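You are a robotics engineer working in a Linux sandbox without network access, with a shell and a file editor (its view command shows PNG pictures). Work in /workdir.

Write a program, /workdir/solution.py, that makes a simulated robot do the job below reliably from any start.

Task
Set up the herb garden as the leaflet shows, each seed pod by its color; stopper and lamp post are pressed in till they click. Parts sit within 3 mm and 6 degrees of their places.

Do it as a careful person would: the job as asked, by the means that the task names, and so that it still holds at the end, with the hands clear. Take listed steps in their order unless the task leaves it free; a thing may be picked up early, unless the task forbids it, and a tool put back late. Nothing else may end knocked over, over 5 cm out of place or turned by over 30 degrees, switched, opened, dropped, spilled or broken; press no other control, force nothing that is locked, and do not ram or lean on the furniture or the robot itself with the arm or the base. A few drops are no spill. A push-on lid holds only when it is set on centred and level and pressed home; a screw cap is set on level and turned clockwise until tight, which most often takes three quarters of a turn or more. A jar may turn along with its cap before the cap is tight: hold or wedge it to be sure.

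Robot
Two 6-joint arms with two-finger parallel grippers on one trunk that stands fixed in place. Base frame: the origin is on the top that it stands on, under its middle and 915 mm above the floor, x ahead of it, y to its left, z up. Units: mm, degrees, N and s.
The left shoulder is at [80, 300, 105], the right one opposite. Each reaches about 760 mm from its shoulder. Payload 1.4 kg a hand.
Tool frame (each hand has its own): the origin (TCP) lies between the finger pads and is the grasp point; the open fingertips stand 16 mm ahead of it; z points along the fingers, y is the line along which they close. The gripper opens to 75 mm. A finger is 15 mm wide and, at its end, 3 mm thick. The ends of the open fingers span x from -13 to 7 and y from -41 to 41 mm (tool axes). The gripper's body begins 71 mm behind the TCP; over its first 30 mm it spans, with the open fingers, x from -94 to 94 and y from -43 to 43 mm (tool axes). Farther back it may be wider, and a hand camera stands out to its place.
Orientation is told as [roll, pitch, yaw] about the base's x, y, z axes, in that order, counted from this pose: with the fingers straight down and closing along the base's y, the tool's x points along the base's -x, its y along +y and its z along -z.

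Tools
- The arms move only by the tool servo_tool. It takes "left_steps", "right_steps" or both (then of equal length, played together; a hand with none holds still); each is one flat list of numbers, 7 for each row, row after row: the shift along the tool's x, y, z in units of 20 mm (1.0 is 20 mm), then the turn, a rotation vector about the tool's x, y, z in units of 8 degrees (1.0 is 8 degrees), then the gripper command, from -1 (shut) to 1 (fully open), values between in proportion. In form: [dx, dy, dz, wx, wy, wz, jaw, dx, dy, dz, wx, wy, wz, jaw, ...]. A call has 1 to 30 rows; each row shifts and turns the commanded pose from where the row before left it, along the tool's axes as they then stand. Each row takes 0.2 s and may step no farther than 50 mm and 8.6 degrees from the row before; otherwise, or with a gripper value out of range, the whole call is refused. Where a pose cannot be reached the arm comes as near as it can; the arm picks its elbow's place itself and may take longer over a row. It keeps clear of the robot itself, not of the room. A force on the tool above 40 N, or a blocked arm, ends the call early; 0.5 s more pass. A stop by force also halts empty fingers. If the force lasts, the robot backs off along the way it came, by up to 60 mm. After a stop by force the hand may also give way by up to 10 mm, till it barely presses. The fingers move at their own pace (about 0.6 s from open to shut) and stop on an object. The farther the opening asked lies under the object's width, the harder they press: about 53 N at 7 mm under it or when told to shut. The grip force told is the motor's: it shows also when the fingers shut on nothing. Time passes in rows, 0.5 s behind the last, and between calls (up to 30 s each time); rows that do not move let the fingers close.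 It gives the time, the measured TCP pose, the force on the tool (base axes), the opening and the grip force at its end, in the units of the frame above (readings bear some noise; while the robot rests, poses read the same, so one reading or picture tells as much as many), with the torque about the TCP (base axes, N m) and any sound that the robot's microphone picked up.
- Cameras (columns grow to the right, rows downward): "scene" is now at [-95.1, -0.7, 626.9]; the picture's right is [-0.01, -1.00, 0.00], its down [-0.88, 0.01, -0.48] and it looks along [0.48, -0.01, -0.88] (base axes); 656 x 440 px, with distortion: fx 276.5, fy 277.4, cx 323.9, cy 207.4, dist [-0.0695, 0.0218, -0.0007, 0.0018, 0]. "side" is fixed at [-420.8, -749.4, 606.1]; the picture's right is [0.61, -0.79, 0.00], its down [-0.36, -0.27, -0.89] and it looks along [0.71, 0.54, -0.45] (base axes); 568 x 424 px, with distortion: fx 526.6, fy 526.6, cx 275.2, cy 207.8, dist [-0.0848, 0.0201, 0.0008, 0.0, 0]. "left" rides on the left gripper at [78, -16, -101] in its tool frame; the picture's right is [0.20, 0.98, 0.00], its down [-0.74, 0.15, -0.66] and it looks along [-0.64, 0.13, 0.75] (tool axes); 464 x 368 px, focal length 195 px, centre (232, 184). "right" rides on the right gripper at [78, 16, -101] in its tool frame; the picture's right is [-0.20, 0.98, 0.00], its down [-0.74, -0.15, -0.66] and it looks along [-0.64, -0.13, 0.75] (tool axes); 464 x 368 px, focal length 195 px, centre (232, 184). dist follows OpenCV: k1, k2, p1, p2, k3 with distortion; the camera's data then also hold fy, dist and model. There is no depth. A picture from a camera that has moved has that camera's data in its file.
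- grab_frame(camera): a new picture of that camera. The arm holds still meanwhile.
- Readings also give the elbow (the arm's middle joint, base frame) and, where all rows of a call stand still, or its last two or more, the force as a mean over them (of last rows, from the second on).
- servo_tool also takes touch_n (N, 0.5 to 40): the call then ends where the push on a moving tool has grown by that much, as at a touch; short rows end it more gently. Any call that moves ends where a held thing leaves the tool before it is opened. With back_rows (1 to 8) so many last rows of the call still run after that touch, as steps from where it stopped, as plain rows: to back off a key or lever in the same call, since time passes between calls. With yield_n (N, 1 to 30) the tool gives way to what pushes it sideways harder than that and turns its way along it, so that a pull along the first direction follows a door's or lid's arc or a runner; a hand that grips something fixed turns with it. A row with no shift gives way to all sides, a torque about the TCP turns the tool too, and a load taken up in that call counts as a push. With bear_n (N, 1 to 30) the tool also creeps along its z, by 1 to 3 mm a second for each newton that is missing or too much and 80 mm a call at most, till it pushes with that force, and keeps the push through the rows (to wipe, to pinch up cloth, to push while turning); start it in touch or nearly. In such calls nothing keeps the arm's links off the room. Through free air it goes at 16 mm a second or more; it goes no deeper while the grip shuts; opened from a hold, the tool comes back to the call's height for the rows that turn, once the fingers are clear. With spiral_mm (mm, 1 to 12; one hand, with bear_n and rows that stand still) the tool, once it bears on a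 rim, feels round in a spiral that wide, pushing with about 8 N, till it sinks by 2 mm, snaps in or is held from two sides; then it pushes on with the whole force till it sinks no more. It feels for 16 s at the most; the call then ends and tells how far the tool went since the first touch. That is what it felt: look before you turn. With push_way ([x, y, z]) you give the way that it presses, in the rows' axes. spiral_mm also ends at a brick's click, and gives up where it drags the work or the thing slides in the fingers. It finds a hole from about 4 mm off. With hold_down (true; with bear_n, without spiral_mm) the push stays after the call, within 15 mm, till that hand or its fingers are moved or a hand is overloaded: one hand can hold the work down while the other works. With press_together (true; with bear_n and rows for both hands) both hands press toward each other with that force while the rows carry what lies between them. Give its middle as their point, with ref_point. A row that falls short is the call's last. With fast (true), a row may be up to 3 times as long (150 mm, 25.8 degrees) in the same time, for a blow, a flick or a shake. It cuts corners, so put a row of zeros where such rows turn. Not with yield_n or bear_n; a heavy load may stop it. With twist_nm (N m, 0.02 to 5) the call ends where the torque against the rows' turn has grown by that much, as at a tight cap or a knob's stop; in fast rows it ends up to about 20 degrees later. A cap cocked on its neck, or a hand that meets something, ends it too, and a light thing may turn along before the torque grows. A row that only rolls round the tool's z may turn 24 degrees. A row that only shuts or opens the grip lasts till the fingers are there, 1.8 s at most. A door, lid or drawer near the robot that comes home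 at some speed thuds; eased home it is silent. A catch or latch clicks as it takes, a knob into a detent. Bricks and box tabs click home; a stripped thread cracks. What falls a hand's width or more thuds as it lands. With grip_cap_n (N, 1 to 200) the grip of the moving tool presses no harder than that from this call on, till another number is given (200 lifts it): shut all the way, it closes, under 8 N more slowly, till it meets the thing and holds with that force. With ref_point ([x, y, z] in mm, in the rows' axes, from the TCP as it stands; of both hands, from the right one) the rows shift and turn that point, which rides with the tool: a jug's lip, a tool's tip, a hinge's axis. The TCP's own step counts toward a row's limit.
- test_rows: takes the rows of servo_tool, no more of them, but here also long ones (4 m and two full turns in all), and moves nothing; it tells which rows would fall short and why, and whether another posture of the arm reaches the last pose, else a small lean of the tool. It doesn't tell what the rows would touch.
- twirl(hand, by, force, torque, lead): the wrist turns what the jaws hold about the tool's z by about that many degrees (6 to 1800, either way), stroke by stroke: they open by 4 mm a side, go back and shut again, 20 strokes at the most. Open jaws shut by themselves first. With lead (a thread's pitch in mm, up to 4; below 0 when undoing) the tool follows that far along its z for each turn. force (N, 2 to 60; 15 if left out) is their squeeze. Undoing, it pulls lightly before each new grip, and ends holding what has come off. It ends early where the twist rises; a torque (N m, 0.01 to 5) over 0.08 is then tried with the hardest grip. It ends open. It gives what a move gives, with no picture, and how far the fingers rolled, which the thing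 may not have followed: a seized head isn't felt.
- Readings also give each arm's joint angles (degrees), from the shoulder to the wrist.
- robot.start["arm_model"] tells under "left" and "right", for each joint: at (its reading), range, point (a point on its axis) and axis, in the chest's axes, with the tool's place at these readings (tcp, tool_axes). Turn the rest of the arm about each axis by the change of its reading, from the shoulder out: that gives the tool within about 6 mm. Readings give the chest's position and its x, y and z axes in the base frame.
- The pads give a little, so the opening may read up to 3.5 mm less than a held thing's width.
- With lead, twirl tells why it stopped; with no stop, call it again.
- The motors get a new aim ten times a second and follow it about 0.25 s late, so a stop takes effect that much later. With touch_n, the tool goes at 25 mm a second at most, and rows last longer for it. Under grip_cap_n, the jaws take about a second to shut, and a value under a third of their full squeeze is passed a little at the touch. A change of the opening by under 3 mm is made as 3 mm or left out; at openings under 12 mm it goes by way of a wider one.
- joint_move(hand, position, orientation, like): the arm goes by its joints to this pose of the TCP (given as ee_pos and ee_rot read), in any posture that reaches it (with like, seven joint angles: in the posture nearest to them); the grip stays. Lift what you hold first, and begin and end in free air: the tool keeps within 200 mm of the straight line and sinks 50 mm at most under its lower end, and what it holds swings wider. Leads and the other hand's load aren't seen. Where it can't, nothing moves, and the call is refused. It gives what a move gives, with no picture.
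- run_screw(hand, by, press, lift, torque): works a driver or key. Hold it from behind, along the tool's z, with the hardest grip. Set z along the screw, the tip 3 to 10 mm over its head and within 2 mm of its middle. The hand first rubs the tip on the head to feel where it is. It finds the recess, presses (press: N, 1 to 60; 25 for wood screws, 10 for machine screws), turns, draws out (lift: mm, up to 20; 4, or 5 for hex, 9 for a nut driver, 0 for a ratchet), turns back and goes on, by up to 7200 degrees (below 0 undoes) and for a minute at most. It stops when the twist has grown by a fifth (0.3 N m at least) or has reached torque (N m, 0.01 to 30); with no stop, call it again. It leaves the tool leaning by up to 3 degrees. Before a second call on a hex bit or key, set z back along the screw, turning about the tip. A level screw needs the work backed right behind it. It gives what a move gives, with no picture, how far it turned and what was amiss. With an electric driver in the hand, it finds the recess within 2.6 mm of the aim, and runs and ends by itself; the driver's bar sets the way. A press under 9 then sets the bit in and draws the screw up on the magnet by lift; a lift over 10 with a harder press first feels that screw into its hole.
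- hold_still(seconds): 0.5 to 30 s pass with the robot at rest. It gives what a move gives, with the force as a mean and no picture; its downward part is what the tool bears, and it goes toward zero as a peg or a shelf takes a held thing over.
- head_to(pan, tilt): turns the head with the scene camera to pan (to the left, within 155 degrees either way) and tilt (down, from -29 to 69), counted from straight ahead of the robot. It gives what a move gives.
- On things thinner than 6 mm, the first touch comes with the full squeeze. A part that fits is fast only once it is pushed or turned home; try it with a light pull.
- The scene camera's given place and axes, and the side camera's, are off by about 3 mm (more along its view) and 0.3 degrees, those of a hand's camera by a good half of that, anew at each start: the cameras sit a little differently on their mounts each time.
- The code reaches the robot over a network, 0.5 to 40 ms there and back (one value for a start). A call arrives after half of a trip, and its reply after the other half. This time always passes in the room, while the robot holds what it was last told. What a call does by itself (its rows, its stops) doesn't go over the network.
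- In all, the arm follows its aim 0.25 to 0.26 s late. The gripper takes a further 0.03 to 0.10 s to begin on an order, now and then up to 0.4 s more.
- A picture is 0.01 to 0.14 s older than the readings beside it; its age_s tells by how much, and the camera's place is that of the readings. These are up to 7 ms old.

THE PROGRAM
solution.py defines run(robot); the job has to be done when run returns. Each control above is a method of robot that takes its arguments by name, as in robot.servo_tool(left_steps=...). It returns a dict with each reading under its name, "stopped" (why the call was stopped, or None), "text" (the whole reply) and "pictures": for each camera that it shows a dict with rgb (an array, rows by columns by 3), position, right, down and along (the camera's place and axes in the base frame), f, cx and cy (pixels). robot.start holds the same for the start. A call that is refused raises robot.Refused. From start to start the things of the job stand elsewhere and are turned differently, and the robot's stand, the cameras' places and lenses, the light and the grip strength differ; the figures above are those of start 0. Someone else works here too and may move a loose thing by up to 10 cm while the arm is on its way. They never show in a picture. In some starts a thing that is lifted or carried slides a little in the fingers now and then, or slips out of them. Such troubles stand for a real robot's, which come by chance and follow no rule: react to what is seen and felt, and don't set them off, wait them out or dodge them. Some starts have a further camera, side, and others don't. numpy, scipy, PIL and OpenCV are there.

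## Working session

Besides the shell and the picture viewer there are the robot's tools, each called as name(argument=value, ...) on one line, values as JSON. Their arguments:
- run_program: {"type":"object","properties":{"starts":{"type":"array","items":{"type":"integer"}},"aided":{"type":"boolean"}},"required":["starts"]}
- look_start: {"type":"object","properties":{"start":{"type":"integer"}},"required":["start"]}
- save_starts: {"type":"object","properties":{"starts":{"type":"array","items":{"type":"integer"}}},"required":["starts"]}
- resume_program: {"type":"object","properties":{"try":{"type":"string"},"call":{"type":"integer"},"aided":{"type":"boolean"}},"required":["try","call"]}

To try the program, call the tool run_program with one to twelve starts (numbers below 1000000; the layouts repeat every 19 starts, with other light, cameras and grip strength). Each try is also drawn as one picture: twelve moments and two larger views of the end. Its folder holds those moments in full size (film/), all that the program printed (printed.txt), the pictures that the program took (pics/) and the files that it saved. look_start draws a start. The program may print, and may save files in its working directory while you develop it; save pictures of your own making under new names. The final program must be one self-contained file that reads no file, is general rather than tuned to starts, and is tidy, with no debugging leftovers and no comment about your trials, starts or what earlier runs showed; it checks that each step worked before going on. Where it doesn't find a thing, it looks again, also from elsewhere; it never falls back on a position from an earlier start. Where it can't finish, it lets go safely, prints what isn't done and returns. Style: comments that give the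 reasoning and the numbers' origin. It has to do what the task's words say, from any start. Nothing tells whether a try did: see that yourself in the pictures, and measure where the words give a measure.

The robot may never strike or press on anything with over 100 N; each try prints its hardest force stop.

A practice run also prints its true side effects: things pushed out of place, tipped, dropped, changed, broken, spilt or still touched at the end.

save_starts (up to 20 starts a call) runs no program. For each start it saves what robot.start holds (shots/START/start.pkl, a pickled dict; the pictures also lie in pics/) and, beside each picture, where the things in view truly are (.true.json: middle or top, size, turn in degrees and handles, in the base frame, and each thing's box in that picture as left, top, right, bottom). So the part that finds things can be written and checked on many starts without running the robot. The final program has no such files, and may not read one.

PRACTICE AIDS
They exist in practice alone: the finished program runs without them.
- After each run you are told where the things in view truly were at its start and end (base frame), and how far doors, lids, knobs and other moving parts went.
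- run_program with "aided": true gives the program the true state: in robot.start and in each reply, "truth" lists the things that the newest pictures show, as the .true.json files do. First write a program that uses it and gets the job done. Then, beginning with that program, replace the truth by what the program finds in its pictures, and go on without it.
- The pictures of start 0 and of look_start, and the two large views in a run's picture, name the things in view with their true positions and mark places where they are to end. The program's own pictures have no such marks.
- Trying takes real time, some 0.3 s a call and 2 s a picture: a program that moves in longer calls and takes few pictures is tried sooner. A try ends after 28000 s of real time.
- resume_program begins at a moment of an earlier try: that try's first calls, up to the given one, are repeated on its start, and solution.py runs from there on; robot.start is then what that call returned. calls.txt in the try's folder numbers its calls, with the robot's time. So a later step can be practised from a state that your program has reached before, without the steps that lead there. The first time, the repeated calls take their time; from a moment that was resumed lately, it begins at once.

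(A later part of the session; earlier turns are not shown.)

```bash
cd /workdir; cat src/g_job.py
```

```text
# ------------------------------------------------------------------- the job

class Step(NamedTuple):
    """How one part is put in."""
    part: str
    side: str              # the hand on whose side it is laid out
    base: str              # the thing that takes it
    seat: tuple            # where its foot comes to rest in that thing
    entry: float           # how far above the seat it meets the rim
    hold: tuple            # where it is gripped: x, y, the fingertips' height, the top
    width: float           # between the fingers
    leans: tuple           # of the hand: the least, the best and the most
    squeeze: float
    tilt: tuple = (0, 0)   # about its x and y, to dip a corner into the rim
    slide: tuple = (0, 0, 0, 0)  # that corner's way to the walls: from, height, push outward and down
    gap: float = 6         # between a finger and the part, before and after the grip
    play: float = 0        # how much farther back it may be gripped
    press: float = 0       # the most that it is pressed home with
    twist: float = 0       # how far it is twisted to free a jam
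    drop: bool = False     # it is let go just over its rim and falls in
    click: bool = False
    watched: bool = False  # the holding hand cannot see the fit, so the other one comes to look


BACK_FIRST = 'purple', 'blue', 'green', 'red', 'yellow'
STEPS = [
    Step('pump', 'left', 'tank', (CRADLE_X, 0, TANK_FLOOR), 6.3, (-2, 0, 16, 33.6), 39.5, (10, 22, 40), 40, (-3, -3.5), (3, 0, -1, 2)),
    Step('deck', 'left', 'tank', (0, 0, 66.7), 9.3, (9, 0, 7, 23), 11, (3, 15, 33), 50, (2, 3.2), (-3, 4, 1.3, 0), play=24),
    Step('dipstick', 'left', 'deck', (*DIPSTICK_HOLE, DECK_TOP - 50), 50, (0, 0, 54, 66), 16, (3, 15, 30), 50, watched=True),
    Step('stopper', 'left', 'deck', (*STOPPER_HOLE, DECK_TOP - 6.3), 6.3, (0, 0, 14, 23), 16, (0, 11, 15), 50, press=42, click=True),
    *(Step(colour + ' pod', 'right', 'deck', (*POD_HOLES[colour], DECK_TOP - POD_RING), POD_RING,
           (0, 0, 36, POD_TOP), 38, (6, 18, 36), 25) for colour in BACK_FIRST),
    *(Step('dome', 'right', colour + ' pod', (0, 0, POD_FLOOR), POD_TOP - POD_FLOOR, (0, 0, 11, 20), 30, (6, 18, 36), 25,
           drop=True) for colour in BACK_FIRST),
    Step('post', 'left', 'tank', (SOCKET_X, 0, 35), 40.5, (0, 0, 112, 140), 24, (18, 30, 48), 50, (-5, -9), (3, 0, -1, 2), 14,
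         press=42, twist=3, click=True, watched=True),
    Step('hood', 'right', 'post', (-SLEEVE_X, 0, POST_TOP - 27), 27, (48, 0, 14, 26.3), 30, (30, 42, 60), 50, (-4, -8), (-3, 0, .8, 1.5), 14,
         press=6, twist=3, watched=True)]
TURN = Step('tank', 'left', 'tank', (0, 0, 0), 0, (0, 110.6, 54, TANK_TOP), 9, (6, 18, 36), 50, gap=12)


class Errand:
    """Takes one part to its seat."""

    def __init__(self, gardener, step):
        self.gardener, self.step, self.side, self.world = gardener, step, step.side, gardener.world
        self.arm, self.base = gardener.arms[step.side], self.world[step.base]
        parts = [thing for thing in self.world.things if thing.name == step.part]
        self.part = max(parts, key=lambda thing: (thing.parent is self.base, thing.parent is None, thing.located, thing.place[1]))
        self.nose = flat(SLEEVE_X if step.part == 'hood' else 0)  # the middle of the end that goes in
        self.clear = max(block.top for block in self.part.blocks) - step.hold[2] + 15  # lifts the fingers off it
        self.opening = step.width + 2 * step.gap
        self.eyes = [self.side]
        self.grip, self.spin, self.twist, self.dither = None, 0, 0, np.zeros(2)

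    @property
    def hand(self):
        return self.gardener.hand(self.side)

    @property
    def seat(self):
        return self.base.pose @ flat(*self.step.seat)

    @property
    def offset(self):
        """The part's pose against its seat, taken at its nose."""
        self.world.follow_arms()
        seat = self.seat @ flat(yaw=yaw_of(inv(self.seat) @ self.part.pose) * self.part.round)
        return six(inv(seat @ self.nose) @ self.part.pose @ self.nose)

    def glide(self, *goals, step, push=None):
        return self.gardener.glide(self.side, goals, step, push)

    def look(self, *things):
        """Looks with the hand and any other eye. Returns whether one confirms these things."""
        confirmed, slack = False, self.part.slack
        for eye in self.eyes:
            confirmed |= self.gardener.look(eye).confirms(*things)
            self.part.slack = None  # the next eye sees the same moment
        self.part.slack = slack
        return confirmed

    def grip_at(self, lean, back):
        """The hand's pose in the part's frame, with the middle of what the pads cover on the hold."""
        x, y, tip, top = self.step.hold
        sine, cosine = np.sin(np.radians(lean)), np.cos(np.radians(lean))
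        pad = -1, 0, (8 * sine + 16 * cosine - (top - tip) / 2) / cosine
        return hand_pose((x + back, y, (tip + top) / 2), 0, lean) @ inv(frame(pad))

    def plan(self):
        """Chooses the grip, and the turn at the seat, that suit the arm at both ends of the way."""
        step, part, gardener = self.step, self.part, self.gardener
        turns = np.arange(-90, 91, 15) if part.round else [0]
        least, best, most = step.leans
        holds = np.array(list(itertools.product(np.linspace(least, most, 11), np.arange(0, step.play + 1, 8))))
        grips = np.array([[flat(yaw=turn) @ self.grip_at(lean, back) for turn in turns] for lean, back in holds])
        points = gardener.body(self.side, self.opening)[::2]
        costs = []
        for pose, above, apart in ((part.pose, raised(part.pose, 30), [part]),
                                   (self.seat, self.lined_up(min(step.entry, 40) + 10, 0, 0), [part, self.base] if step.base != 'tank' else [part])):
            strain = gardener.strain(self.side, np.array([pose @ grips, above @ grips])).max(0)
            costs.append(strain + (7 - gardener.clearance(pose @ grips, points, apart)).clip(0) ** 2 / 2)
        # The fingers' broad bases stand out forward, toward whatever stands behind the trays.
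        reach = at(part.pose @ grips, points)
        costs[0] += ((reach[..., 0] - BACK).clip(0) * (reach[..., 2] < 200)).max(-1) / 4 + abs(holds - (best, 0)).sum(1)[:, None] / 5
        costs = costs[0][:, :, None] + costs[1][:, None]
        if 'pod' in part.name:  # it is not turned, so that its label reads from the front
            costs += 1e3 * (1 - np.eye(len(turns)))
        hold, start, end = np.unravel_index(costs.argmin(), costs.shape)
        self.grip, self.spin = grips[hold, start], turns[end] - turns[start]
        note('   plan cost %.1f lean %d back %d turn %d spin %d' % (costs.min(), 180 - tilt_of(self.grip), holds[hold, 1], turns[start], self.spin))

    def approach(self):
        """Goes over the part, and follows it if it has been moved."""
        part, gardener = self.part, self.gardener
        near = part.place if part.place.any() else self.world['mat' if self.side == 'left' else 'board'].place
        sightings = gardener.sightings(self.side, part, near)
        while True:
            if part.located:
                loose = part.parent is None
                part.slack = (spreads(6, .1, 0, 0 if part.round else 5), np.eye(4)) if loose else None
                self.plan()
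                self.arm.set_jaw(self.opening + 12)
                gardener.travel(self.side, raised(part.pose @ self.grip, min(self.clear + 30, 100)))
                self.world.loosen(part, spreads(1.5, .1, 0, 0 if part.round else 1) * loose)
                seated = part.parent is self.base  # if it does not show there, the fingers will tell
                if self.look(part) or seated:
                    self.arm.set_jaw(self.opening)
                    self.glide(raised(part.pose @ self.grip, min(self.clear - 7, 30)), step=5)
                    if self.look(part) or seated:
                        return
                    self.glide(raised(self.hand, self.clear + 15), step=8)
            next(sightings)

    def grasp(self):
        part, world, arm, step = self.part, self.world, self.arm, self.step
        self.approach()
        for _ in range(4):
            if length((self.hand - part.pose @ self.grip)[:3, 3]) > 2:
                self.glide(part.pose @ self.grip, step=3)
        arm.grip(0, grip_cap_n=step.squeeze)
        note('   width', arm.width)
        if abs(arm.width - step.width + 1) > 4:
            if part.parent is self.base:
                world.attach(part, None)
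                part.located = False
            raise Trouble('the fingers missed it')
        # The closing fingers centre the part and square it up.
        world.loosen(part, np.array([.4, 2, .1, .3, .3, 0 if part.round else 2]), inv(part.pose) @ flat(*part.place, yaw_of(self.hand)))
        grip = flat(yaw=(yaw_of(inv(part.pose) @ self.hand) - yaw_of(self.grip)) * part.round) @ self.grip
        world.constrain(part, world.hands[self.side], grip, np.eye(4), np.array([1e3, .3, 1e3, .4, 1e3, .4]))
        part.slack = None
        self.look()

    def lift(self):
        part, world, arm = self.part, self.world, self.arm
        arm.holding = arm.width
        if part.parent is not self.base:
            part.home = part.pose
        world.attach(part, world.hands[self.side])
        # Between flat pads a thing can slide two ways and pivot.
        part.slack = np.array([4, .2, 4, .3, 6, .3]), inv(part.local)
        note('   in hand', six(inv(part.local) @ inv(self.grip)))
        self.glide(raised(self.hand, 40), step=4)
        world.loosen(part, spreads(.15, .15, .2, .1))
        self.look()

    def let_go(self):
        self.arm.grip(self.opening)
        self.glide(raised(self.hand, self.clear), step=4)

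    def lined_up(self, height, outward, tilt):
        """The part's pose over its seat, shifted and tipped away from the shoulder."""
        away = np.array([1, -SIGN[self.side]])
        aside = frame((*outward * away + self.dither, height), (*tilt * np.array(self.step.tilt) * (-away[1], away[0]), self.twist))
        return self.seat @ self.nose @ aside @ inv(self.nose)

    def over(self, height, outward=0, tilt=0):
        """The hand's pose that lines the part up."""
        return self.lined_up(height, outward, tilt) @ flat(yaw=self.spin) @ inv(self.part.local)

    def carry(self, watched):
        """Takes the part over its seat, and follows the tank if that has been moved."""
        gardener, step, tank, other = self.gardener, self.step, self.world['tank'], OTHER[self.side]
        sightings = gardener.sightings(self.side, tank, tank.place)
        while True:
            hover = self.over(max(step.entry + 25, TANK_TOP + 20 - self.seat[2, 3]), step.slide[0], 1)
            if watched:
                hulls = [hull for pose in (hover, self.over(0)) for hull in
                         self.world.robot_hulls(self.side, self.world.joints_for(self.side, pose)[0])]
                gardener.watch(other, raised(self.seat @ self.nose, step.entry)[:3, 3], 160, 0, hulls)
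                self.eyes = [other, self.side]
            gardener.travel(self.side, hover)
            self.world.loosen(tank, spreads(1, 0, 0, .3))
            if watched:
                self.world.loosen(self.part, np.array([1.5, 0, 1.5, 0, 1, 0]), inv(self.part.local))
            if self.look(*self.world.riders(tank)):
                self.show('hover')
                return
            gardener.face(tank.place)  # a large part may hide the tank from the hand that holds it
            if gardener.look('scene').confirms(*self.world.riders(tank)):
                self.show('hover by scene')
                return
            next(sightings)

    def force(self, outward, down):
        """The wind-up that pushes the part's nose toward the far corner of its seat, and down."""
        way = self.seat[:3, :3] @ (outward, -SIGN[self.side] * outward, -down)
        return self.arm.wind_up((self.part.local @ self.nose)[:3, 3], way)

    def touched(self):
        """Admits that a touch may have shifted the tank, and the part in the pads."""
        self.world.loosen(self.world['tank'], spreads(1, 0, 0, .4))
        self.world.loosen(self.part, np.array([.2, 0, .2, .3, 1.5, .3]), inv(self.part.local))

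    def close_in(self):
        """Comes down toward the rim in short moves, till friction leaves the part on its line."""
        short, level = self.step.slide[:2]
        funnel = any(self.step.tilt)
        for height in np.array([7, 5.5, 4, 4]) + self.step.entry + level + 2 * funnel:
            self.glide(self.over(height, short, 1), step=1.5)
            goal = self.lined_up(height, short, 1)
            if length((self.part.pose @ self.nose - goal @ self.nose)[:2, 3]) < (1.5 if funnel else .9):
                return

    def enter(self):
        """Lowers the part into its rim. Returns whether it went in."""
        over, entry, (short, level, outward, down) = self.over, self.step.entry, self.step.slide
        depth = min(entry, 14) if any(self.step.tilt) else 6
        self.glide(over(entry + level + 12, short, 1), step=3)
        self.look()
        self.show('seen')
        self.close_in()
        if any(self.step.tilt):
            self.glide(over(entry + level, short, 1), step=1.5, push=0)
            self.show('touch')
            self.glide(over(entry + level - .5, short, 1), step=.2, push=self.force(0, down))
            self.show('down')
            self.glide(over(entry + level - 1, 0, 1), step=.6, push=self.force(outward, down))
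            self.show('slid')
            if length(self.offset[:2]) > 10:
                return False
            # It sinks as it is righted, so that the corner cannot jump out again.
            self.glide(over(max(min(self.offset[2], entry) - 7, 0)), step=1, push=self.force(outward / 2, down))
            self.show('righted')
            if length(self.offset[:2]) > 12:
                return False
        self.glide(over(entry - depth), step=1.5, push=0)
        if self.step.twist and self.offset[2] > entry - depth / 2:
            self.wiggle()
        self.touched()
        self.show('sunk')
        if depth < 14:
            self.look()
        self.show('IN' if self.offset[2] < entry - depth / 2 else 'BLOCKED')
        if self.offset[2] > entry - depth / 2:
            return False
        self.world.constrain(self.part, self.base, self.nose, inv(self.base.pose) @ self.seat @ self.nose, spreads(1.5, 1e3, 1e3, 1e3))
        return True

    def dangle(self):
        """Steers the part till it hangs just over its rim. Returns whether it does."""
        def hangs():
            return length(self.offset[:2]) < .9 and self.offset[2] < self.step.entry + 3

        self.glide(self.over(self.step.entry + 10), step=3)
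        self.look()
        self.show('seen')
        for height in (6, 4, 2.5, 1.5, *[1] * 8):
            self.glide(self.over(self.step.entry + height), step=1.5)
            if hangs():
                self.look()
                self.show('hangs')
                if hangs():
                    return True
        self.show('BLOCKED')
        return False

    def wiggle(self):
        """Twists a jammed part either way under a light push, and keeps the twist at which it sinks."""
        height = self.offset[2]
        for self.twist in self.twist + self.step.twist * np.array([1, -1, 0]):
            self.glide(self.over(height - 2), step=1, push=self.force(0, 4))
            self.show('wiggled')
            if self.offset[2] < height - 4:
                return

    def lower(self):
        """Lowers the part a little at a time, so that a jam is met gently and can be rocked free."""
        while self.offset[2] > .5:
            goal = max(self.offset[2] - 10, -2)
            self.glide(self.over(goal), step=2, push=0)
            self.show('down')
            if self.offset[2] > goal + 5 and self.step.twist and goal > 0:
                self.wiggle()
            if self.offset[2] > goal + 5:
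                self.glide(*(self.over(goal + 2, 0, tilt) for tilt in (-.4, .4, 0)), step=1, push=0)
                self.show('rocked')
            if goal < 0 or self.offset[2] > goal + 6:
                break

    def press(self):
        """Presses the part along its axis, harder each time, till it clicks."""
        force = 1
        while force < self.step.press and not self.arm.clicked and length(self.offset[:2]) < 16 and self.offset[2] > -14:
            force += 5
            if not self.glide(self.hand, step=1, push=self.force(0, force)):
                return  # a stop takes the load off
            self.show('pressed')
        # The load shifts the readings by millimetres. Eased off at once, the arm would drag the tank that far.
        for force in (*np.arange(force - 6, 2, -6), 0):
            self.glide(self.hand, step=1, push=self.force(0, force))
        self.show('eased')

    def insert(self):
        """Returns whether the part has come home."""
        self.arm.clicked = False
        if self.step.drop:
            return self.dangle()
        if not self.enter():
            return False
        self.lower()
        if self.step.press:
            self.press()
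        if self.step.click:
            return self.arm.clicked
        self.look()
        self.show('seated')
        return self.offset[2] < max(4.5, min(self.step.entry / 2, 6))

    def back_out(self):
        self.glide(raised(self.hand, max(self.step.entry + 14 - self.offset[2], 0)), step=3, push=0)
        self.touched()

    def settle(self):
        """Notes that the part sits in its seat, with the play that it has there."""
        play = spreads(.5, .3, .3, 0 if self.part.round or self.step.click else .4)
        self.world.put(self.part, self.base, flat(*self.step.seat), play)
        self.part.slack = None

    def sits(self, side, distances):
        """Whether the part shows in its seat, to a hand that looks from where it is (0) or from these distances."""
        part = self.part
        for distance in distances:
            if distance:
                self.gardener.watch(side, at(self.seat, self.step.hold[2] * UP), distance, 45)
            if self.step.drop:  # it has fallen unseen, so each view starts from the seat
                self.settle()
            self.world.loosen(part, spreads(1, 1.5, 1, 0 if part.round else 1))
            part.slack = spreads(3, 3, 7, 0 if part.round else 3), np.eye(4)
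            seen, offset = self.look(part), self.offset
            self.show('released' if seen else 'UNSEEN')
            # Within its rim a part has a millimetre of play, so its height and tilt tell the most.
            if seen and offset[2] < min(self.step.entry / 4, 4) and length(offset[:2]) < 6 and length(offset[3:]) < 6:
                self.settle()
                return True
        return False

    def release(self):
        """Lets go and checks the part. A click needs no check."""
        self.world.attach(self.part, self.base)
        if self.step.click:
            self.settle()
        self.let_go()
        if not self.step.click and not self.sits(self.side, (0, 130, 180)):
            raise Trouble('it does not sit right')

    def run(self):
        self.gardener.make_room(self.side)
        self.grasp()
        askew = self.part.parent is self.base
        self.lift()
        if askew and self.step.drop:
            raise Trouble('it has to be stood upright first')
        # A part from a stand is as hard to put back as to put in, so it gets more tries in one grip.
        standing = self.part.name in STANDS
        for tries in range(12 if standing else 5):
            self.twist, self.dither = 0, self.world.random.normal(size=2) * .9 * (tries > 2 and not self.step.drop)
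            self.carry(self.step.watched or tries > 1 and not self.step.drop)
            if self.insert():
                self.release()
                self.gardener.done.add(self.step)
                return
            self.back_out()
            slid = six(self.part.local @ self.grip)
            if not standing and length(slid[:3]) > 7:
                raise Trouble('it has slid in the fingers')
        raise Trouble('it does not go in')

    def abandon(self):
        """Frees the hand. What it still holds is set down where it came from."""
        part, world = self.part, self.world
        if self.arm.holding:
            self.gardener.travel(self.side, raised(part.home, 35) @ inv(part.local))
            self.look()
            self.glide(part.home @ inv(part.local), step=2)
        if part.parent is world.hands[self.side]:
            world.put(part, None, flat(*part.place[:2], TRAY_TOP, yaw_of(part.pose)), spreads(3, .3, .1, 0 if part.round else 3))
            part.located = bool(self.arm.holding)
        part.slack = None
        self.let_go()


class Turning(Errand):
    """Turns the empty tank on the counter by its left wall, so that both wrists can work high above it."""

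    def best_turn(self):
        """The least turn that brings post and hood within easy reach; 30 degrees would be too much."""
        turns = np.arange(-26, 27, 2)
        costs = abs(turns) / 10
        for side, hand in (('left', hand_pose((SOCKET_X, 0, 235), 0, 33)), ('right', hand_pose((26, 0, 275), 0, 45))):
            costs += self.gardener.strain(side, np.array([self.part.pose @ flat(yaw=turn) @ hand for turn in turns]))
        note('   turn %.0f by %d cost %.1f from %.1f' % (yaw_of(self.part.pose), turns[costs.argmin()], costs.min(), costs[13]))
        return turns[costs.argmin()]

    def run(self):
        if abs(self.best_turn()) < 3:
            return
        self.gardener.make_room(self.side)
        self.grasp()
        tank, grip = self.part.pose, inv(self.part.pose) @ self.hand
        self.glide(*(tank @ flat(yaw=turn) @ grip for turn in np.linspace(0, self.best_turn(), 6)[1:]), step=3)
        turned = flat(*tank[:2, 3], 0, yaw_of(self.hand @ inv(grip)))
        self.world.put(self.part, None, turned, spreads(4, .1, .1, 3))
        self.let_go()
        if not self.look(self.part):
            next(self.gardener.sightings(self.side, self.part, tank[:3, 3]))
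        self.show('turned')


def persist(errand):
    """Makes errands and runs them till one works."""
    attempt = None
    for _ in range(7):
        try:
            if attempt:
                attempt.abandon()
            attempt = errand()
            return attempt.run()
        except Trouble as trouble:
            print('Trouble with the %s: %s' % (attempt.step.part, trouble))
            note('!! TROUBLE', trouble)
    attempt.abandon()
    raise Trouble('seven attempts failed')


def review(gardener):
    """Looks at the domes with the other hand, as a tilt toward a camera hardly shows. Redoes any that sit askew."""
    for step in STEPS:
        for _ in range(3 * step.drop):
            errand = Errand(gardener, step)
            errand.eyes = [OTHER[step.side]]
            gardener.make_room(OTHER[step.side])
            note('== review', step.base)
            if errand.sits(OTHER[step.side], (130, 130, 180)):
                break
            print('The dome on the %s sits askew.' % step.base)
            note('!! ASKEW')
            gardener.done.remove(step)
            persist(functools.partial(Errand, gardener, step))


def work(gardener):
    for step in STEPS[len(gardener.done):]:
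        checkpoint(gardener)
        if step.part == 'post':  # the last chance to reach the domes freely
            review(gardener)
        note('==', step.part, step.base)
        if step.part == 'deck':  # the last chance to take the tank by its wall
            persist(functools.partial(Turning, gardener, TURN))
        persist(functools.partial(Errand, gardener, step))


def run(robot):
    gardener = Gardener(robot)
    try:
        gardener.survey()
        work(gardener)
    except (Trouble, robot.Refused) as trouble:
        print('Stopped, as %s. Not done: %s.' % (trouble, ', '.join(step.part for step in STEPS if step not in gardener.done)))
    for side in SIGN:
        gardener.park(side)
```

```bash
cd /workdir; cat src/a_geometry.py src/b_shapes.py src/c_view.py
```

```text
"""Sets up the herb garden: pump, deck, dipstick, stopper, pods, domes, post, hood.

The arms' readings are millimetres and degrees off, and the fits are about a
millimetre, so the cameras do the measuring. Every thing is a few simple blocks
whose outlines are fitted to the edges in the pictures. One Kalman filter keeps
the poses of all things, hands and cameras, so that a held part is known relative
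to its seat. Each part is then looked at, gripped, lined up over its seat, lowered
by feel, let go and looked at again.

Units are mm, degrees and N. Poses are 4 x 4 matrices. A thing's own frame has its
origin in the middle of its foot, x toward its back, y to its left and z up.
"""
import functools
import itertools
from typing import NamedTuple

import cv2
import numpy as np
from scipy.spatial import ConvexHull
from scipy.spatial.transform import Rotation

UP = np.array([0., 0., 1.])
HAND_DOWN = np.diag([-1., 1., -1., 1.])  # the tool's axes at roll = pitch = yaw = 0
SIGN, OTHER = {'left': 1, 'right': -1}, {'left': 'right', 'right': 'left'}
inv = np.linalg.inv


# ------------------------------------------------------------------ geometry

def length(v):
    return np.linalg.norm(v, axis=-1)


def unit(v):
    return v / np.maximum(length(v), 1e-9)[..., None]


def frame(place=(0, 0, 0), turn=(0, 0, 0)):
    """The pose at a place, turned by a rotation vector."""
    pose = np.eye(4)
    pose[:3, :3] = cv2.Rodrigues(np.radians(np.array(turn, float)))[0]
    pose[:3, 3] = place
    return pose


def flat(x=0, y=0, z=0, yaw=0):
    return frame((x, y, z), (0, 0, yaw))


def from_axes(place, axes):
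    """The pose with these three axes, which may be rounded."""
    u, _, vt = np.linalg.svd(np.transpose(axes))
    pose = frame(place)
    pose[:3, :3] = u @ vt
    return pose


def six(pose):
    """Place and rotation vector of a pose, or of each of a stack of poses."""
    turn = Rotation.from_matrix(pose[..., :3, :3]).as_rotvec(degrees=True)
    return np.concatenate([pose[..., :3, 3], turn], -1)


def nudge(step):
    """The inverse of six()."""
    return frame(step[:3], step[3:])


def at(pose, points):
    """Points of a frame, told in the frame that its pose is given in."""
    points = np.asarray(points, float)
    moved = points @ np.swapaxes(pose[..., :3, :3], -1, -2)
    return moved + (pose[..., None, :3, 3] if points.ndim > 1 else pose[..., :3, 3])


def skew(v):
    return np.array([[0, -v[2], v[1]], [v[2], 0, -v[0]], [-v[1], v[0], 0]])


def adjoint(pose):
    """Turns a small step of a frame into the same motion told in the outer frame."""
    turn = pose[:3, :3]
    return np.block([[turn, np.radians(skew(pose[:3, 3]) @ turn)], [0 * turn, turn]])


def yaw_of(pose):
    return np.degrees(np.arctan2(pose[1, 0], pose[0, 0]))


def tilt_of(pose):
    return np.degrees(np.arccos(np.clip(pose[2, 2], -1, 1)))


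def wrap(angle, period=360):
    return (angle + period / 2) % period - period / 2


def raised(pose, height):
    return flat(z=height) @ pose


def hand_pose(place, yaw, lean):
    """A hand that heads along yaw, its fingers leaning forward from straight down."""
    return flat(*place, yaw) @ frame(turn=(0, -lean, 0)) @ HAND_DOWN


# -------------------------------------------------------------------- shapes

class Block:
    """An upright block with rounded corners, or a hole of that shape.

    half: half its size along x and y. edges: which outlines show in pictures, of
    t(op), b(ottom) and s(ides); a capital adds those within the silhouette. taper: how
    much narrower its foot is. tone: its colour. shade: 1 if it is always lighter than
    what lies beside it, -1 if darker.
    """

    def __init__(self, half, heights, middle=(0, 0), radius=0, bevel=0, taper=0, edges='tbs',
                 hole=False, solid=True, tone=None, shade=0):
        self.half, self.middle = np.array(half, float), np.array([*middle, 0.])
        self.bottom, self.top = heights
        self.radius, self.bevel, self.taper, self.edges = radius, bevel, taper, edges
        self.hole, self.solid, self.tone, self.shade = hole, solid and not hole, tone, shade
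        self.core = np.array([*self.half - radius, 0])
        self.slope = taper / (self.top - self.bottom)
        self.spacing = np.clip(self.half.sum() / 14, 2, 8)
        # Points and outward normals round the block: a side and a corner at a time.
        points, normals = [], []
        for quarter, corner in enumerate(self.core * [(1, 1, 0), (-1, 1, 0), (-1, -1, 0), (1, -1, 0)]):
            out, along = flat(yaw=90 * quarter)[:3, :2].T
            for share in self.shares(2 * abs(self.core @ along)):
                points.append(corner + radius * out - along * share * 2 * abs(self.core @ along))
                normals.append(out)
            for share in self.shares(radius * np.pi / 2):
                normals.append(flat(yaw=90 * (quarter + share))[:3, 0])
                points.append(corner + radius * normals[-1])
        self.rim, self.normals = np.array(points) + self.middle, np.array(normals)
        # Bounding planes (normal, offset), to tell what the block hides.
        around = np.array([flat(yaw=yaw)[:3, 0] for yaw in np.arange(0, 360, 22.5 if radius > 4 else 90)])
        offsets = around @ self.middle + abs(around) @ self.core + radius - self.slope * self.top
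        self.planes = np.vstack([np.c_[around - self.slope * UP, offsets],
                                 [*UP, self.top], [*-UP, -self.bottom]])

    def shares(self, span):
        count = int(span / self.spacing + .5)
        return (np.arange(count) + .5) / max(count, 1)

    def outline(self, eye):
        """Points of the edges that face an eye: place, direction, outward normal, shade."""
        found = [(np.zeros((0, 3)),) * 3 + (np.zeros(0),)]
        side = unit(self.normals - self.slope * UP) * (-1 if self.hole else 1)
        along = np.cross(UP, self.normals)
        for key, height, cap, inset in (('t', self.top, UP, 0), ('b', self.bottom, -UP, self.taper)):
            if key in self.edges.lower():
                points = self.rim - inset * self.normals + height * UP
                sight = unit(eye - points)
                cap_shows, side_shows = sight @ cap > 0, (sight * side).sum(1) > 0
                crease = cap_shows & side_shows
                out = unit(np.cross(along, sight))
                out *= np.sign((out * (cap + side)).sum(1))[:, None]
                # A bevel draws the outline in from the sharp corner.
                points = points + self.bevel * (np.where(crease[:, None], unit(cap + side), out) - cap - side)
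                keep = cap_shows | side_shows if key.upper() in self.edges else cap_shows != side_shows
                found.append((points[keep], along[keep], out[keep], np.where(crease, 0, self.shade)[keep]))
        shares = self.shares(self.top - self.bottom)[:, None] if 's' in self.edges.lower() else []
        for hand in (1, -1) if len(shares) else ():
            # The upright line at which the line of sight grazes the block.
            head = self.middle + self.top * UP
            out = unit(np.cross(UP, eye - head)) * hand
            for _ in range(3):
                corner = head + np.sign(out) * self.core
                sight = (eye - corner) * [1, 1, 0]
                cosine = (self.radius + self.slope * (eye - corner)[2]) / max(length(sight), 1e-6)
                out = unit(cosine * unit(sight) + hand * np.sqrt(max(0, 1 - cosine ** 2)) * np.cross(UP, unit(sight)))
            if abs(cosine) < 1:
                down = (self.bottom - self.top) * UP - self.taper * out
                found.append((corner + self.radius * out + shares * down, unit(down) + 0 * shares,
                              out + 0 * shares, np.full(len(shares), self.shade)))
        beside = (eye - self.middle) * [1, 1, 0]
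        if 'S' in self.edges and (abs(beside[:2]) > self.half + .2 * length(beside)).all():
            corner = self.middle + np.sign(beside) * (self.core + .7 * self.radius) + self.top * UP
            found.append((corner + shares * (self.bottom - self.top) * UP, UP + 0 * shares,
                          unit(np.cross(UP, beside)) + 0 * shares, np.zeros(len(shares))))
        return [np.concatenate(column) for column in zip(*found)]

    def moved(self, shift):
        return Block(self.half, (self.bottom + shift[2], self.top + shift[2]), (self.middle + shift)[:2], self.radius,
                     self.bevel, self.taper, self.edges, self.hole, self.solid, self.tone, self.shade)

    def holds(self, other):
        return self.distance(other.middle + UP * (other.bottom + other.top) / 2) < 0

    def distance(self, points):
        """How far points lie outside the block (below zero: inside)."""
        past = abs(points - self.middle) - self.core
        aside = length(np.maximum(past[..., :2], 0)) + np.minimum(past[..., :2].max(-1), 0) - self.radius
        above = np.maximum(points[..., 2] - self.top, self.bottom - points[..., 2])
        return np.hypot(np.maximum(aside, 0), np.maximum(above, 0)) + np.minimum(np.maximum(aside, above), 0)


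def disc(radius, heights, middle=(0, 0), **look):
    return Block((radius, radius), heights, middle, radius, **look)


def behind(planes, eye, points, depth):
    """Which points an eye sees only through more than this depth of a convex body."""
    rays = points - eye
    rate = rays @ planes[:, :3].T
    cross = (planes[:, 3] - planes[:, :3] @ eye) / np.where(abs(rate) < 1e-9, 1e-9, rate)
    enter = np.where(rate < 0, cross, 0).max(1).clip(0)
    leave = np.where(rate >= 0, cross, 1).min(1).clip(max=1)
    return (leave - enter) * length(rays) > depth


# The kit's sizes were measured by fitting these outlines to close-up pictures from
# many sides. The leaflet gives the order of the steps and each pod's hole.
BACK = 440  # the leaflet and the kitchen's other things stand behind this x
TRAY_TOP = 9  # of the mat and the board that the parts are laid out on
TANK_FLOOR, TANK_TOP, CRADLE_X, SOCKET_X = 8, 76, 30, 82.3
DECK_TOP, POD_RING, POD_FLOOR, POD_TOP, POST_TOP = 5, 33.2, 40, 47, 190
SLEEVE_X = 104.8
POD_HOLES = {'green': (-30, 70), 'red': (-30, 0), 'yellow': (-30, -70),
             'purple': (26, 45), 'blue': (26, -45)}
STOPPER_HOLE, DIPSTICK_HOLE = (44, 88), (44, -88)
STANDS = {'dipstick': (78, 40), 'post': (78.2, 110.2)}  # sleeves on the mat that hold these upright

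SHAPES = {
    'tank': [
        Block((69.5, 115), (0, TANK_TOP), radius=4, bevel=1, edges='ts', solid=False, tone='white'),
        Block((66.6, 112.1), (TANK_FLOOR, TANK_TOP), bevel=1, edges='t', hole=True),
        Block((19.8, 24), (TANK_FLOOR, 13.2), (CRADLE_X, 0), edges='tb', solid=False, shade=-1),
        Block((16.7, 20.9), (TANK_FLOOR, 13.2), (CRADLE_X, 0), edges='tb', hole=True),
        Block((11.8, 17.1), (0, 75.4), (SOCKET_X, 0), edges='ts', solid=False),
        Block((7.5, 12.5), (20, 75.4), (SOCKET_X, 0), edges='T', hole=True, shade=1),
        *(Block((1.5, 115), (0, TANK_TOP), (x, 0), edges='') for x in (68, -68)),
        *(Block((69.5, 1.5), (0, TANK_TOP), (0, y), edges='') for y in (113.5, -113.5))],
    'mat': [
        Block((110, 140), (0, 8.3), radius=15, edges='tb', solid=False, tone='mat'),
        disc(10.9, (TRAY_TOP, 27.2), STANDS['dipstick']),
        Block((12.5, 17.4), (TRAY_TOP, 33.5), STANDS['post'])],
    'board': [Block((135, 150), (0, 7.2), radius=15, edges='tb', solid=False, tone='wood')],
    'pump': [
        Block((16.7, 19.7), (0, 33.6), radius=2.6, bevel=2.6, tone='black', shade=-1),
        disc(5, (33.6, 46), bevel=1.8, tone='blue')],
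    'deck': [
        Block((65, 110), (0, DECK_TOP), edges='tb', tone='slate'),
        *(disc(15.3, (0, DECK_TOP), place, edges='Tb', hole=True, tone='slate') for place in POD_HOLES.values()),
        disc(10.7, (0, DECK_TOP), STOPPER_HOLE, edges='tb', hole=True),
        disc(5.3, (0, DECK_TOP), DIPSTICK_HOLE, edges='tb', hole=True),
        Block((24.1, 4.4), (DECK_TOP, 23), (25.7, 0), radius=1.5, bevel=1.5, edges='ts')],
    'dipstick': [
        disc(8, (50, 66), bevel=1, tone='orange'),
        disc(4.3, (0, 50), bevel=1.5, edges='bs', tone='white')],
    'stopper': [
        disc(13, (6.3, 10), bevel=.3, edges='tb', tone='teal'),
        disc(7.9, (10, 23), bevel=1, edges='ts'),
        disc(8.9, (0, 6.3), bevel=1, edges='bs')],
    'post': [Block((7, 12), (0, POST_TOP), radius=1, bevel=1, edges='tbS')],
    'hood': [
        Block((37.6, 100), (0, 11), (37.6, 0), radius=20, bevel=1.6, edges='tb', tone='white'),
        Block((40.5, 15), (11, 26.3), (52.2, 0), radius=1.5, bevel=1.5, edges='ts'),
        Block((12, 17.3), (0, 34), (SLEEVE_X, 0))],
    'dome': [
        disc(15, (0, 28.3), bevel=10, edges='t', tone='glass'),
        disc(15, (0, 18), edges='bs', tone='glass')],
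    **{colour + ' pod': [
        disc(19.1, (POD_RING, 46.6), bevel=.3, tone=colour),
        disc(15.4, (POD_FLOOR, 44.8), edges='T', hole=True),
        disc(14.1, (0, POD_RING), bevel=.5, taper=2, edges='bs', tone='black', shade=-1)]
       for colour in POD_HOLES}}


def hand_hulls(opening, side):
    """Corners of the two fingers, the gripper's body and its camera, in the tool frame.

    The finger's wedge was measured in pictures of one hand taken by the other.
    """
    finger = np.array([(7, 0, 16), (-3, 0, 16), (7, 3, 16), (-3, 3, 16), (7, 0, -70), (7, 26, -62),
                       (7, 26, -70), (-98, 0, -47), (-98, 0, -65), (-98, 26, -55)]) + (0, opening / 2, 0)
    body = np.array(list(itertools.product((-98, 7), (-48, 48), (-62, -170))))
    camera = np.array(list(itertools.product((7, 100), (-25, 25), (-88, -125))))
    return [finger, finger * (1, -1, 1), body, camera + (0, -16 if side == 'left' else 16, 0)]


# ------------------------------------------------------------------ pictures

# Colours in View.image's channels, less the counter's colour, which takes out the
# exposure and the colour cast. They are medians over pictures under many lights.
TONES = {'white': (0, -.09, -.14), 'black': (-1.2, -.05, -.12), 'slate': (-.6, -.06, -.12),
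         'steel': (-.2, -.02, -.1), 'glass': (-.2, -.02, -.1), 'mat': (-.3, -.19, -.03),
         'wood': (-.32, .22, .32), 'teal': (-.63, -.73, -.49), 'orange': (-.36, .35, .38),
         'green': (-.76, -.5, .13), 'red': (-.95, .87, .36), 'yellow': (-.33, .12, .65),
         'purple': (-.74, .33, -.33), 'blue': (-.7, -.36, -.51)}


def blurred(image, sigma):
    return cv2.GaussianBlur(image, (0, 0), sigma)


class View:
    """A picture, prepared for finding edges and colours. Points are in the camera's frame."""

    def __init__(self, picture):
        self.told = from_axes(picture['position'], [picture['right'], picture['down'], picture['along']])
        self.focal = np.array([picture['f'], picture.get('fy', picture['f'])])
        self.centre = np.array([picture['cx'], picture['cy']]) - .5
        self.dist = picture.get('dist')
        self.rgb = picture['rgb']
        self.size = np.array(self.rgb.shape[1::-1])
        # Logarithms make an edge equally strong in sun and shade. The three channels
        # are lightness, red against green, and yellow against blue.
        logs = np.log(blurred(self.rgb.astype(np.float32), .6) + 25)
        self.image = logs @ np.array([[.3, 1, .4], [.5, -1, .4], [.2, 0, -.8]], np.float32)
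        self.counter = None  # the counter's colour, once it has been read off
        self.maps = {}
        self.fits = {}  # for each fitted thing: how clearly its edges show, and how many points

    def score(self, *things):
        """By how much things fit better than by chance, which favours short outlines."""
        fits = np.array([self.fits[thing] for thing in things if thing in self.fits]).reshape(-1, 2)
        count = max(fits[:, 1].sum(), 1)
        return fits.prod(1).sum() / count - .2 - .7 / np.sqrt(count)

    def confirms(self, *things):
        return self.score(*things) > 0

    def pixels(self, points):
        x, y = (points[..., i] / np.maximum(points[..., 2], 1) for i in (0, 1))
        if self.dist is not None:
            k1, k2, p1, p2, _ = self.dist
            r2 = np.minimum(x * x + y * y, 4)
            gain = 1 + k1 * r2 + k2 * r2 * r2
            x, y = (x * gain + 2 * p1 * x * y + p2 * (r2 + 2 * x * x),
                    y * gain + 2 * p2 * x * y + p1 * (r2 + 2 * y * y))
        return np.stack([x, y], -1) * self.focal + self.centre

    def shows(self, points):
        pixels = self.pixels(points)
        return ((pixels > 4) & (pixels < self.size - 5)).all(-1) & (points[..., 2] > 20)

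    def lookup(self, pixels):
        """Row and column of the nearest pixels, to index a map with."""
        index = np.clip(pixels + .5, 0, self.size - 1).astype(int)
        return index[..., 1], index[..., 0]

    def edge_map(self, blur):
        """How clearly an edge faces each of eight ways at each pixel; 0 on speckle."""
        if blur not in self.maps:
            image = blurred(self.image, blur / 2)
            dx, dy = (cv2.Sobel(image, -1, *way) * max(1, blur / 2) / 8 for way in ((1, 0), (0, 1)))
            rise = np.array([length(dx * np.cos(a) + dy * np.sin(a)) for a in np.arange(8) * np.pi / 8], np.float32)
            rise -= np.roll(rise, 4, 0)
            self.maps[blur] = np.array([blurred(layer / (abs(layer) + .04), blur * .7) for layer in rise])
        return self.maps[blur]

    def tone_map(self, tone):
        """How well each pixel has a colour, from 0 to 1. Strong colours vary more."""
        if tone not in self.maps:
            mean = np.array(TONES[tone])
            spread = np.array([.35, 0, 0]) + np.array([0, 1, 1]) * (.07 + .25 * length(mean[1:]))
            self.maps[tone] = np.exp(-length((self.image - self.counter - mean) / spread) ** 2 / 2)
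        return self.maps[tone]

    def edginess(self, outline, pixels, blur):
        """How clearly an edge runs along an outline at each of these pixels."""
        way = np.round(np.arctan2(outline.normals[:, 1], outline.normals[:, 0]) * 8 / np.pi).astype(int) % 8
        return self.edge_map(blur)[(way, *self.lookup(pixels))]

    def likeness(self, outline, pixels, blur):
        """How much the picture looks like an outline at these pixels, in edges and colour."""
        score = self.edginess(outline, pixels, blur)
        for tone in set(outline.tones) - {''}:
            own = outline.tones == tone
            step = (1 + blur) * outline.normals[own]
            inside, outside = (self.tone_map(tone)[self.lookup(pixels[..., own, :] + way * step)] for way in (-1, 1))
            score[..., own] = score[..., own] * (.4 + .6 * inside) + .5 * (inside - outside) + .3 * (inside - .5)
        return score

    def crossings(self, outline, reach):
        """Offsets and strengths of the edges that cross the normals of an outline."""
        offsets = np.arange(-reach - 1, reach + 1.01, .5)
        normals, profile = outline.normals[:, None], 0
        for aside in (-1.2, 0, 1.2):
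            grid = outline.pixels[:, None] + offsets[:, None] * normals + aside * normals[..., ::-1] * (1, -1)
            profile += cv2.remap(self.image, grid.astype(np.float32), None, cv2.INTER_CUBIC,
                                 borderMode=cv2.BORDER_REPLICATE) / 3
        change = profile[:, 2:] - profile[:, :-2]
        rise = length(change) * (change[..., 0] * outline.shades[:, None] <= 0)
        before, here, after = rise[:, :-2], rise[:, 1:-1], rise[:, 2:]
        peak = (here > before) & (here >= after) & (here > .015)
        # A parabola through three samples places the peak between them.
        places = offsets[2:-2] + (before - after) / 4 / np.where(peak, before - 2 * here + after, -1)
        return places, np.where(peak, here / (here + .05), 0)


class Outline:
    """The edges of a shape that a camera can see, at a pose in the camera's frame."""

    def __init__(self, view, blocks, pose, screens=()):
        eye = inv(pose)[:3, 3]
        columns = []
        for block in blocks:
            points, along, out, shades = block.outline(eye)
            keep = np.ones(len(points), bool)
            for other in blocks:
                if other.solid and other is not block and not (block.hole and other.holds(block)):
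                    keep &= ~behind(other.planes, eye, points, 1.5 + 2 * other.bevel)
            extra = np.full(len(points), block.spacing), np.full(len(points), block.tone or '', 'U8')
            columns.append([column[keep] for column in (points, along, out, shades, *extra)])
        self.view = view
        self.points, self.along, self.out, self.shades, self.spacings, self.tones = map(np.concatenate, zip(*columns))
        self.place(pose)
        self.whole = self.weights.sum()
        if screens:
            self.keep(in_sight(view, screens, at(pose, self.points)))
            self.place(pose)

    def keep(self, chosen):
        for name in ('points', 'along', 'out', 'shades', 'spacings', 'tones'):
            setattr(self, name, getattr(self, name)[chosen])

    def place(self, pose):
        """Projects the points, and notes how their pixels move with a step of the pose."""
        seen = at(pose, self.points)
        self.pixels = self.view.pixels(seen)
        shift = np.stack([(self.view.pixels(seen + .1 * axis) - self.pixels) / .1 for axis in pose[:3, :3].T], -1)
        self.motion = np.concatenate([shift, np.radians(np.cross(self.points[:, None], shift))], -1)
        along, out = ((shift @ way[..., None])[..., 0] for way in (self.along, self.out))
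        across = unit(along)[:, ::-1] * (1, -1)
        self.normals = across * np.sign((across * out).sum(1))[:, None]
        # Points less than 3 pixels apart tell much the same, so they share one weight.
        self.weights = np.minimum(length(along) * self.spacings / 3, 1)


def in_sight(view, screens, points):
    """Which points are in the picture and not hidden. A screen is (planes, depth)."""
    clear = view.shows(points)
    for planes, depth in screens:
        clear[clear] = ~behind(planes, np.zeros(3), points[clear], depth)
    return clear
```

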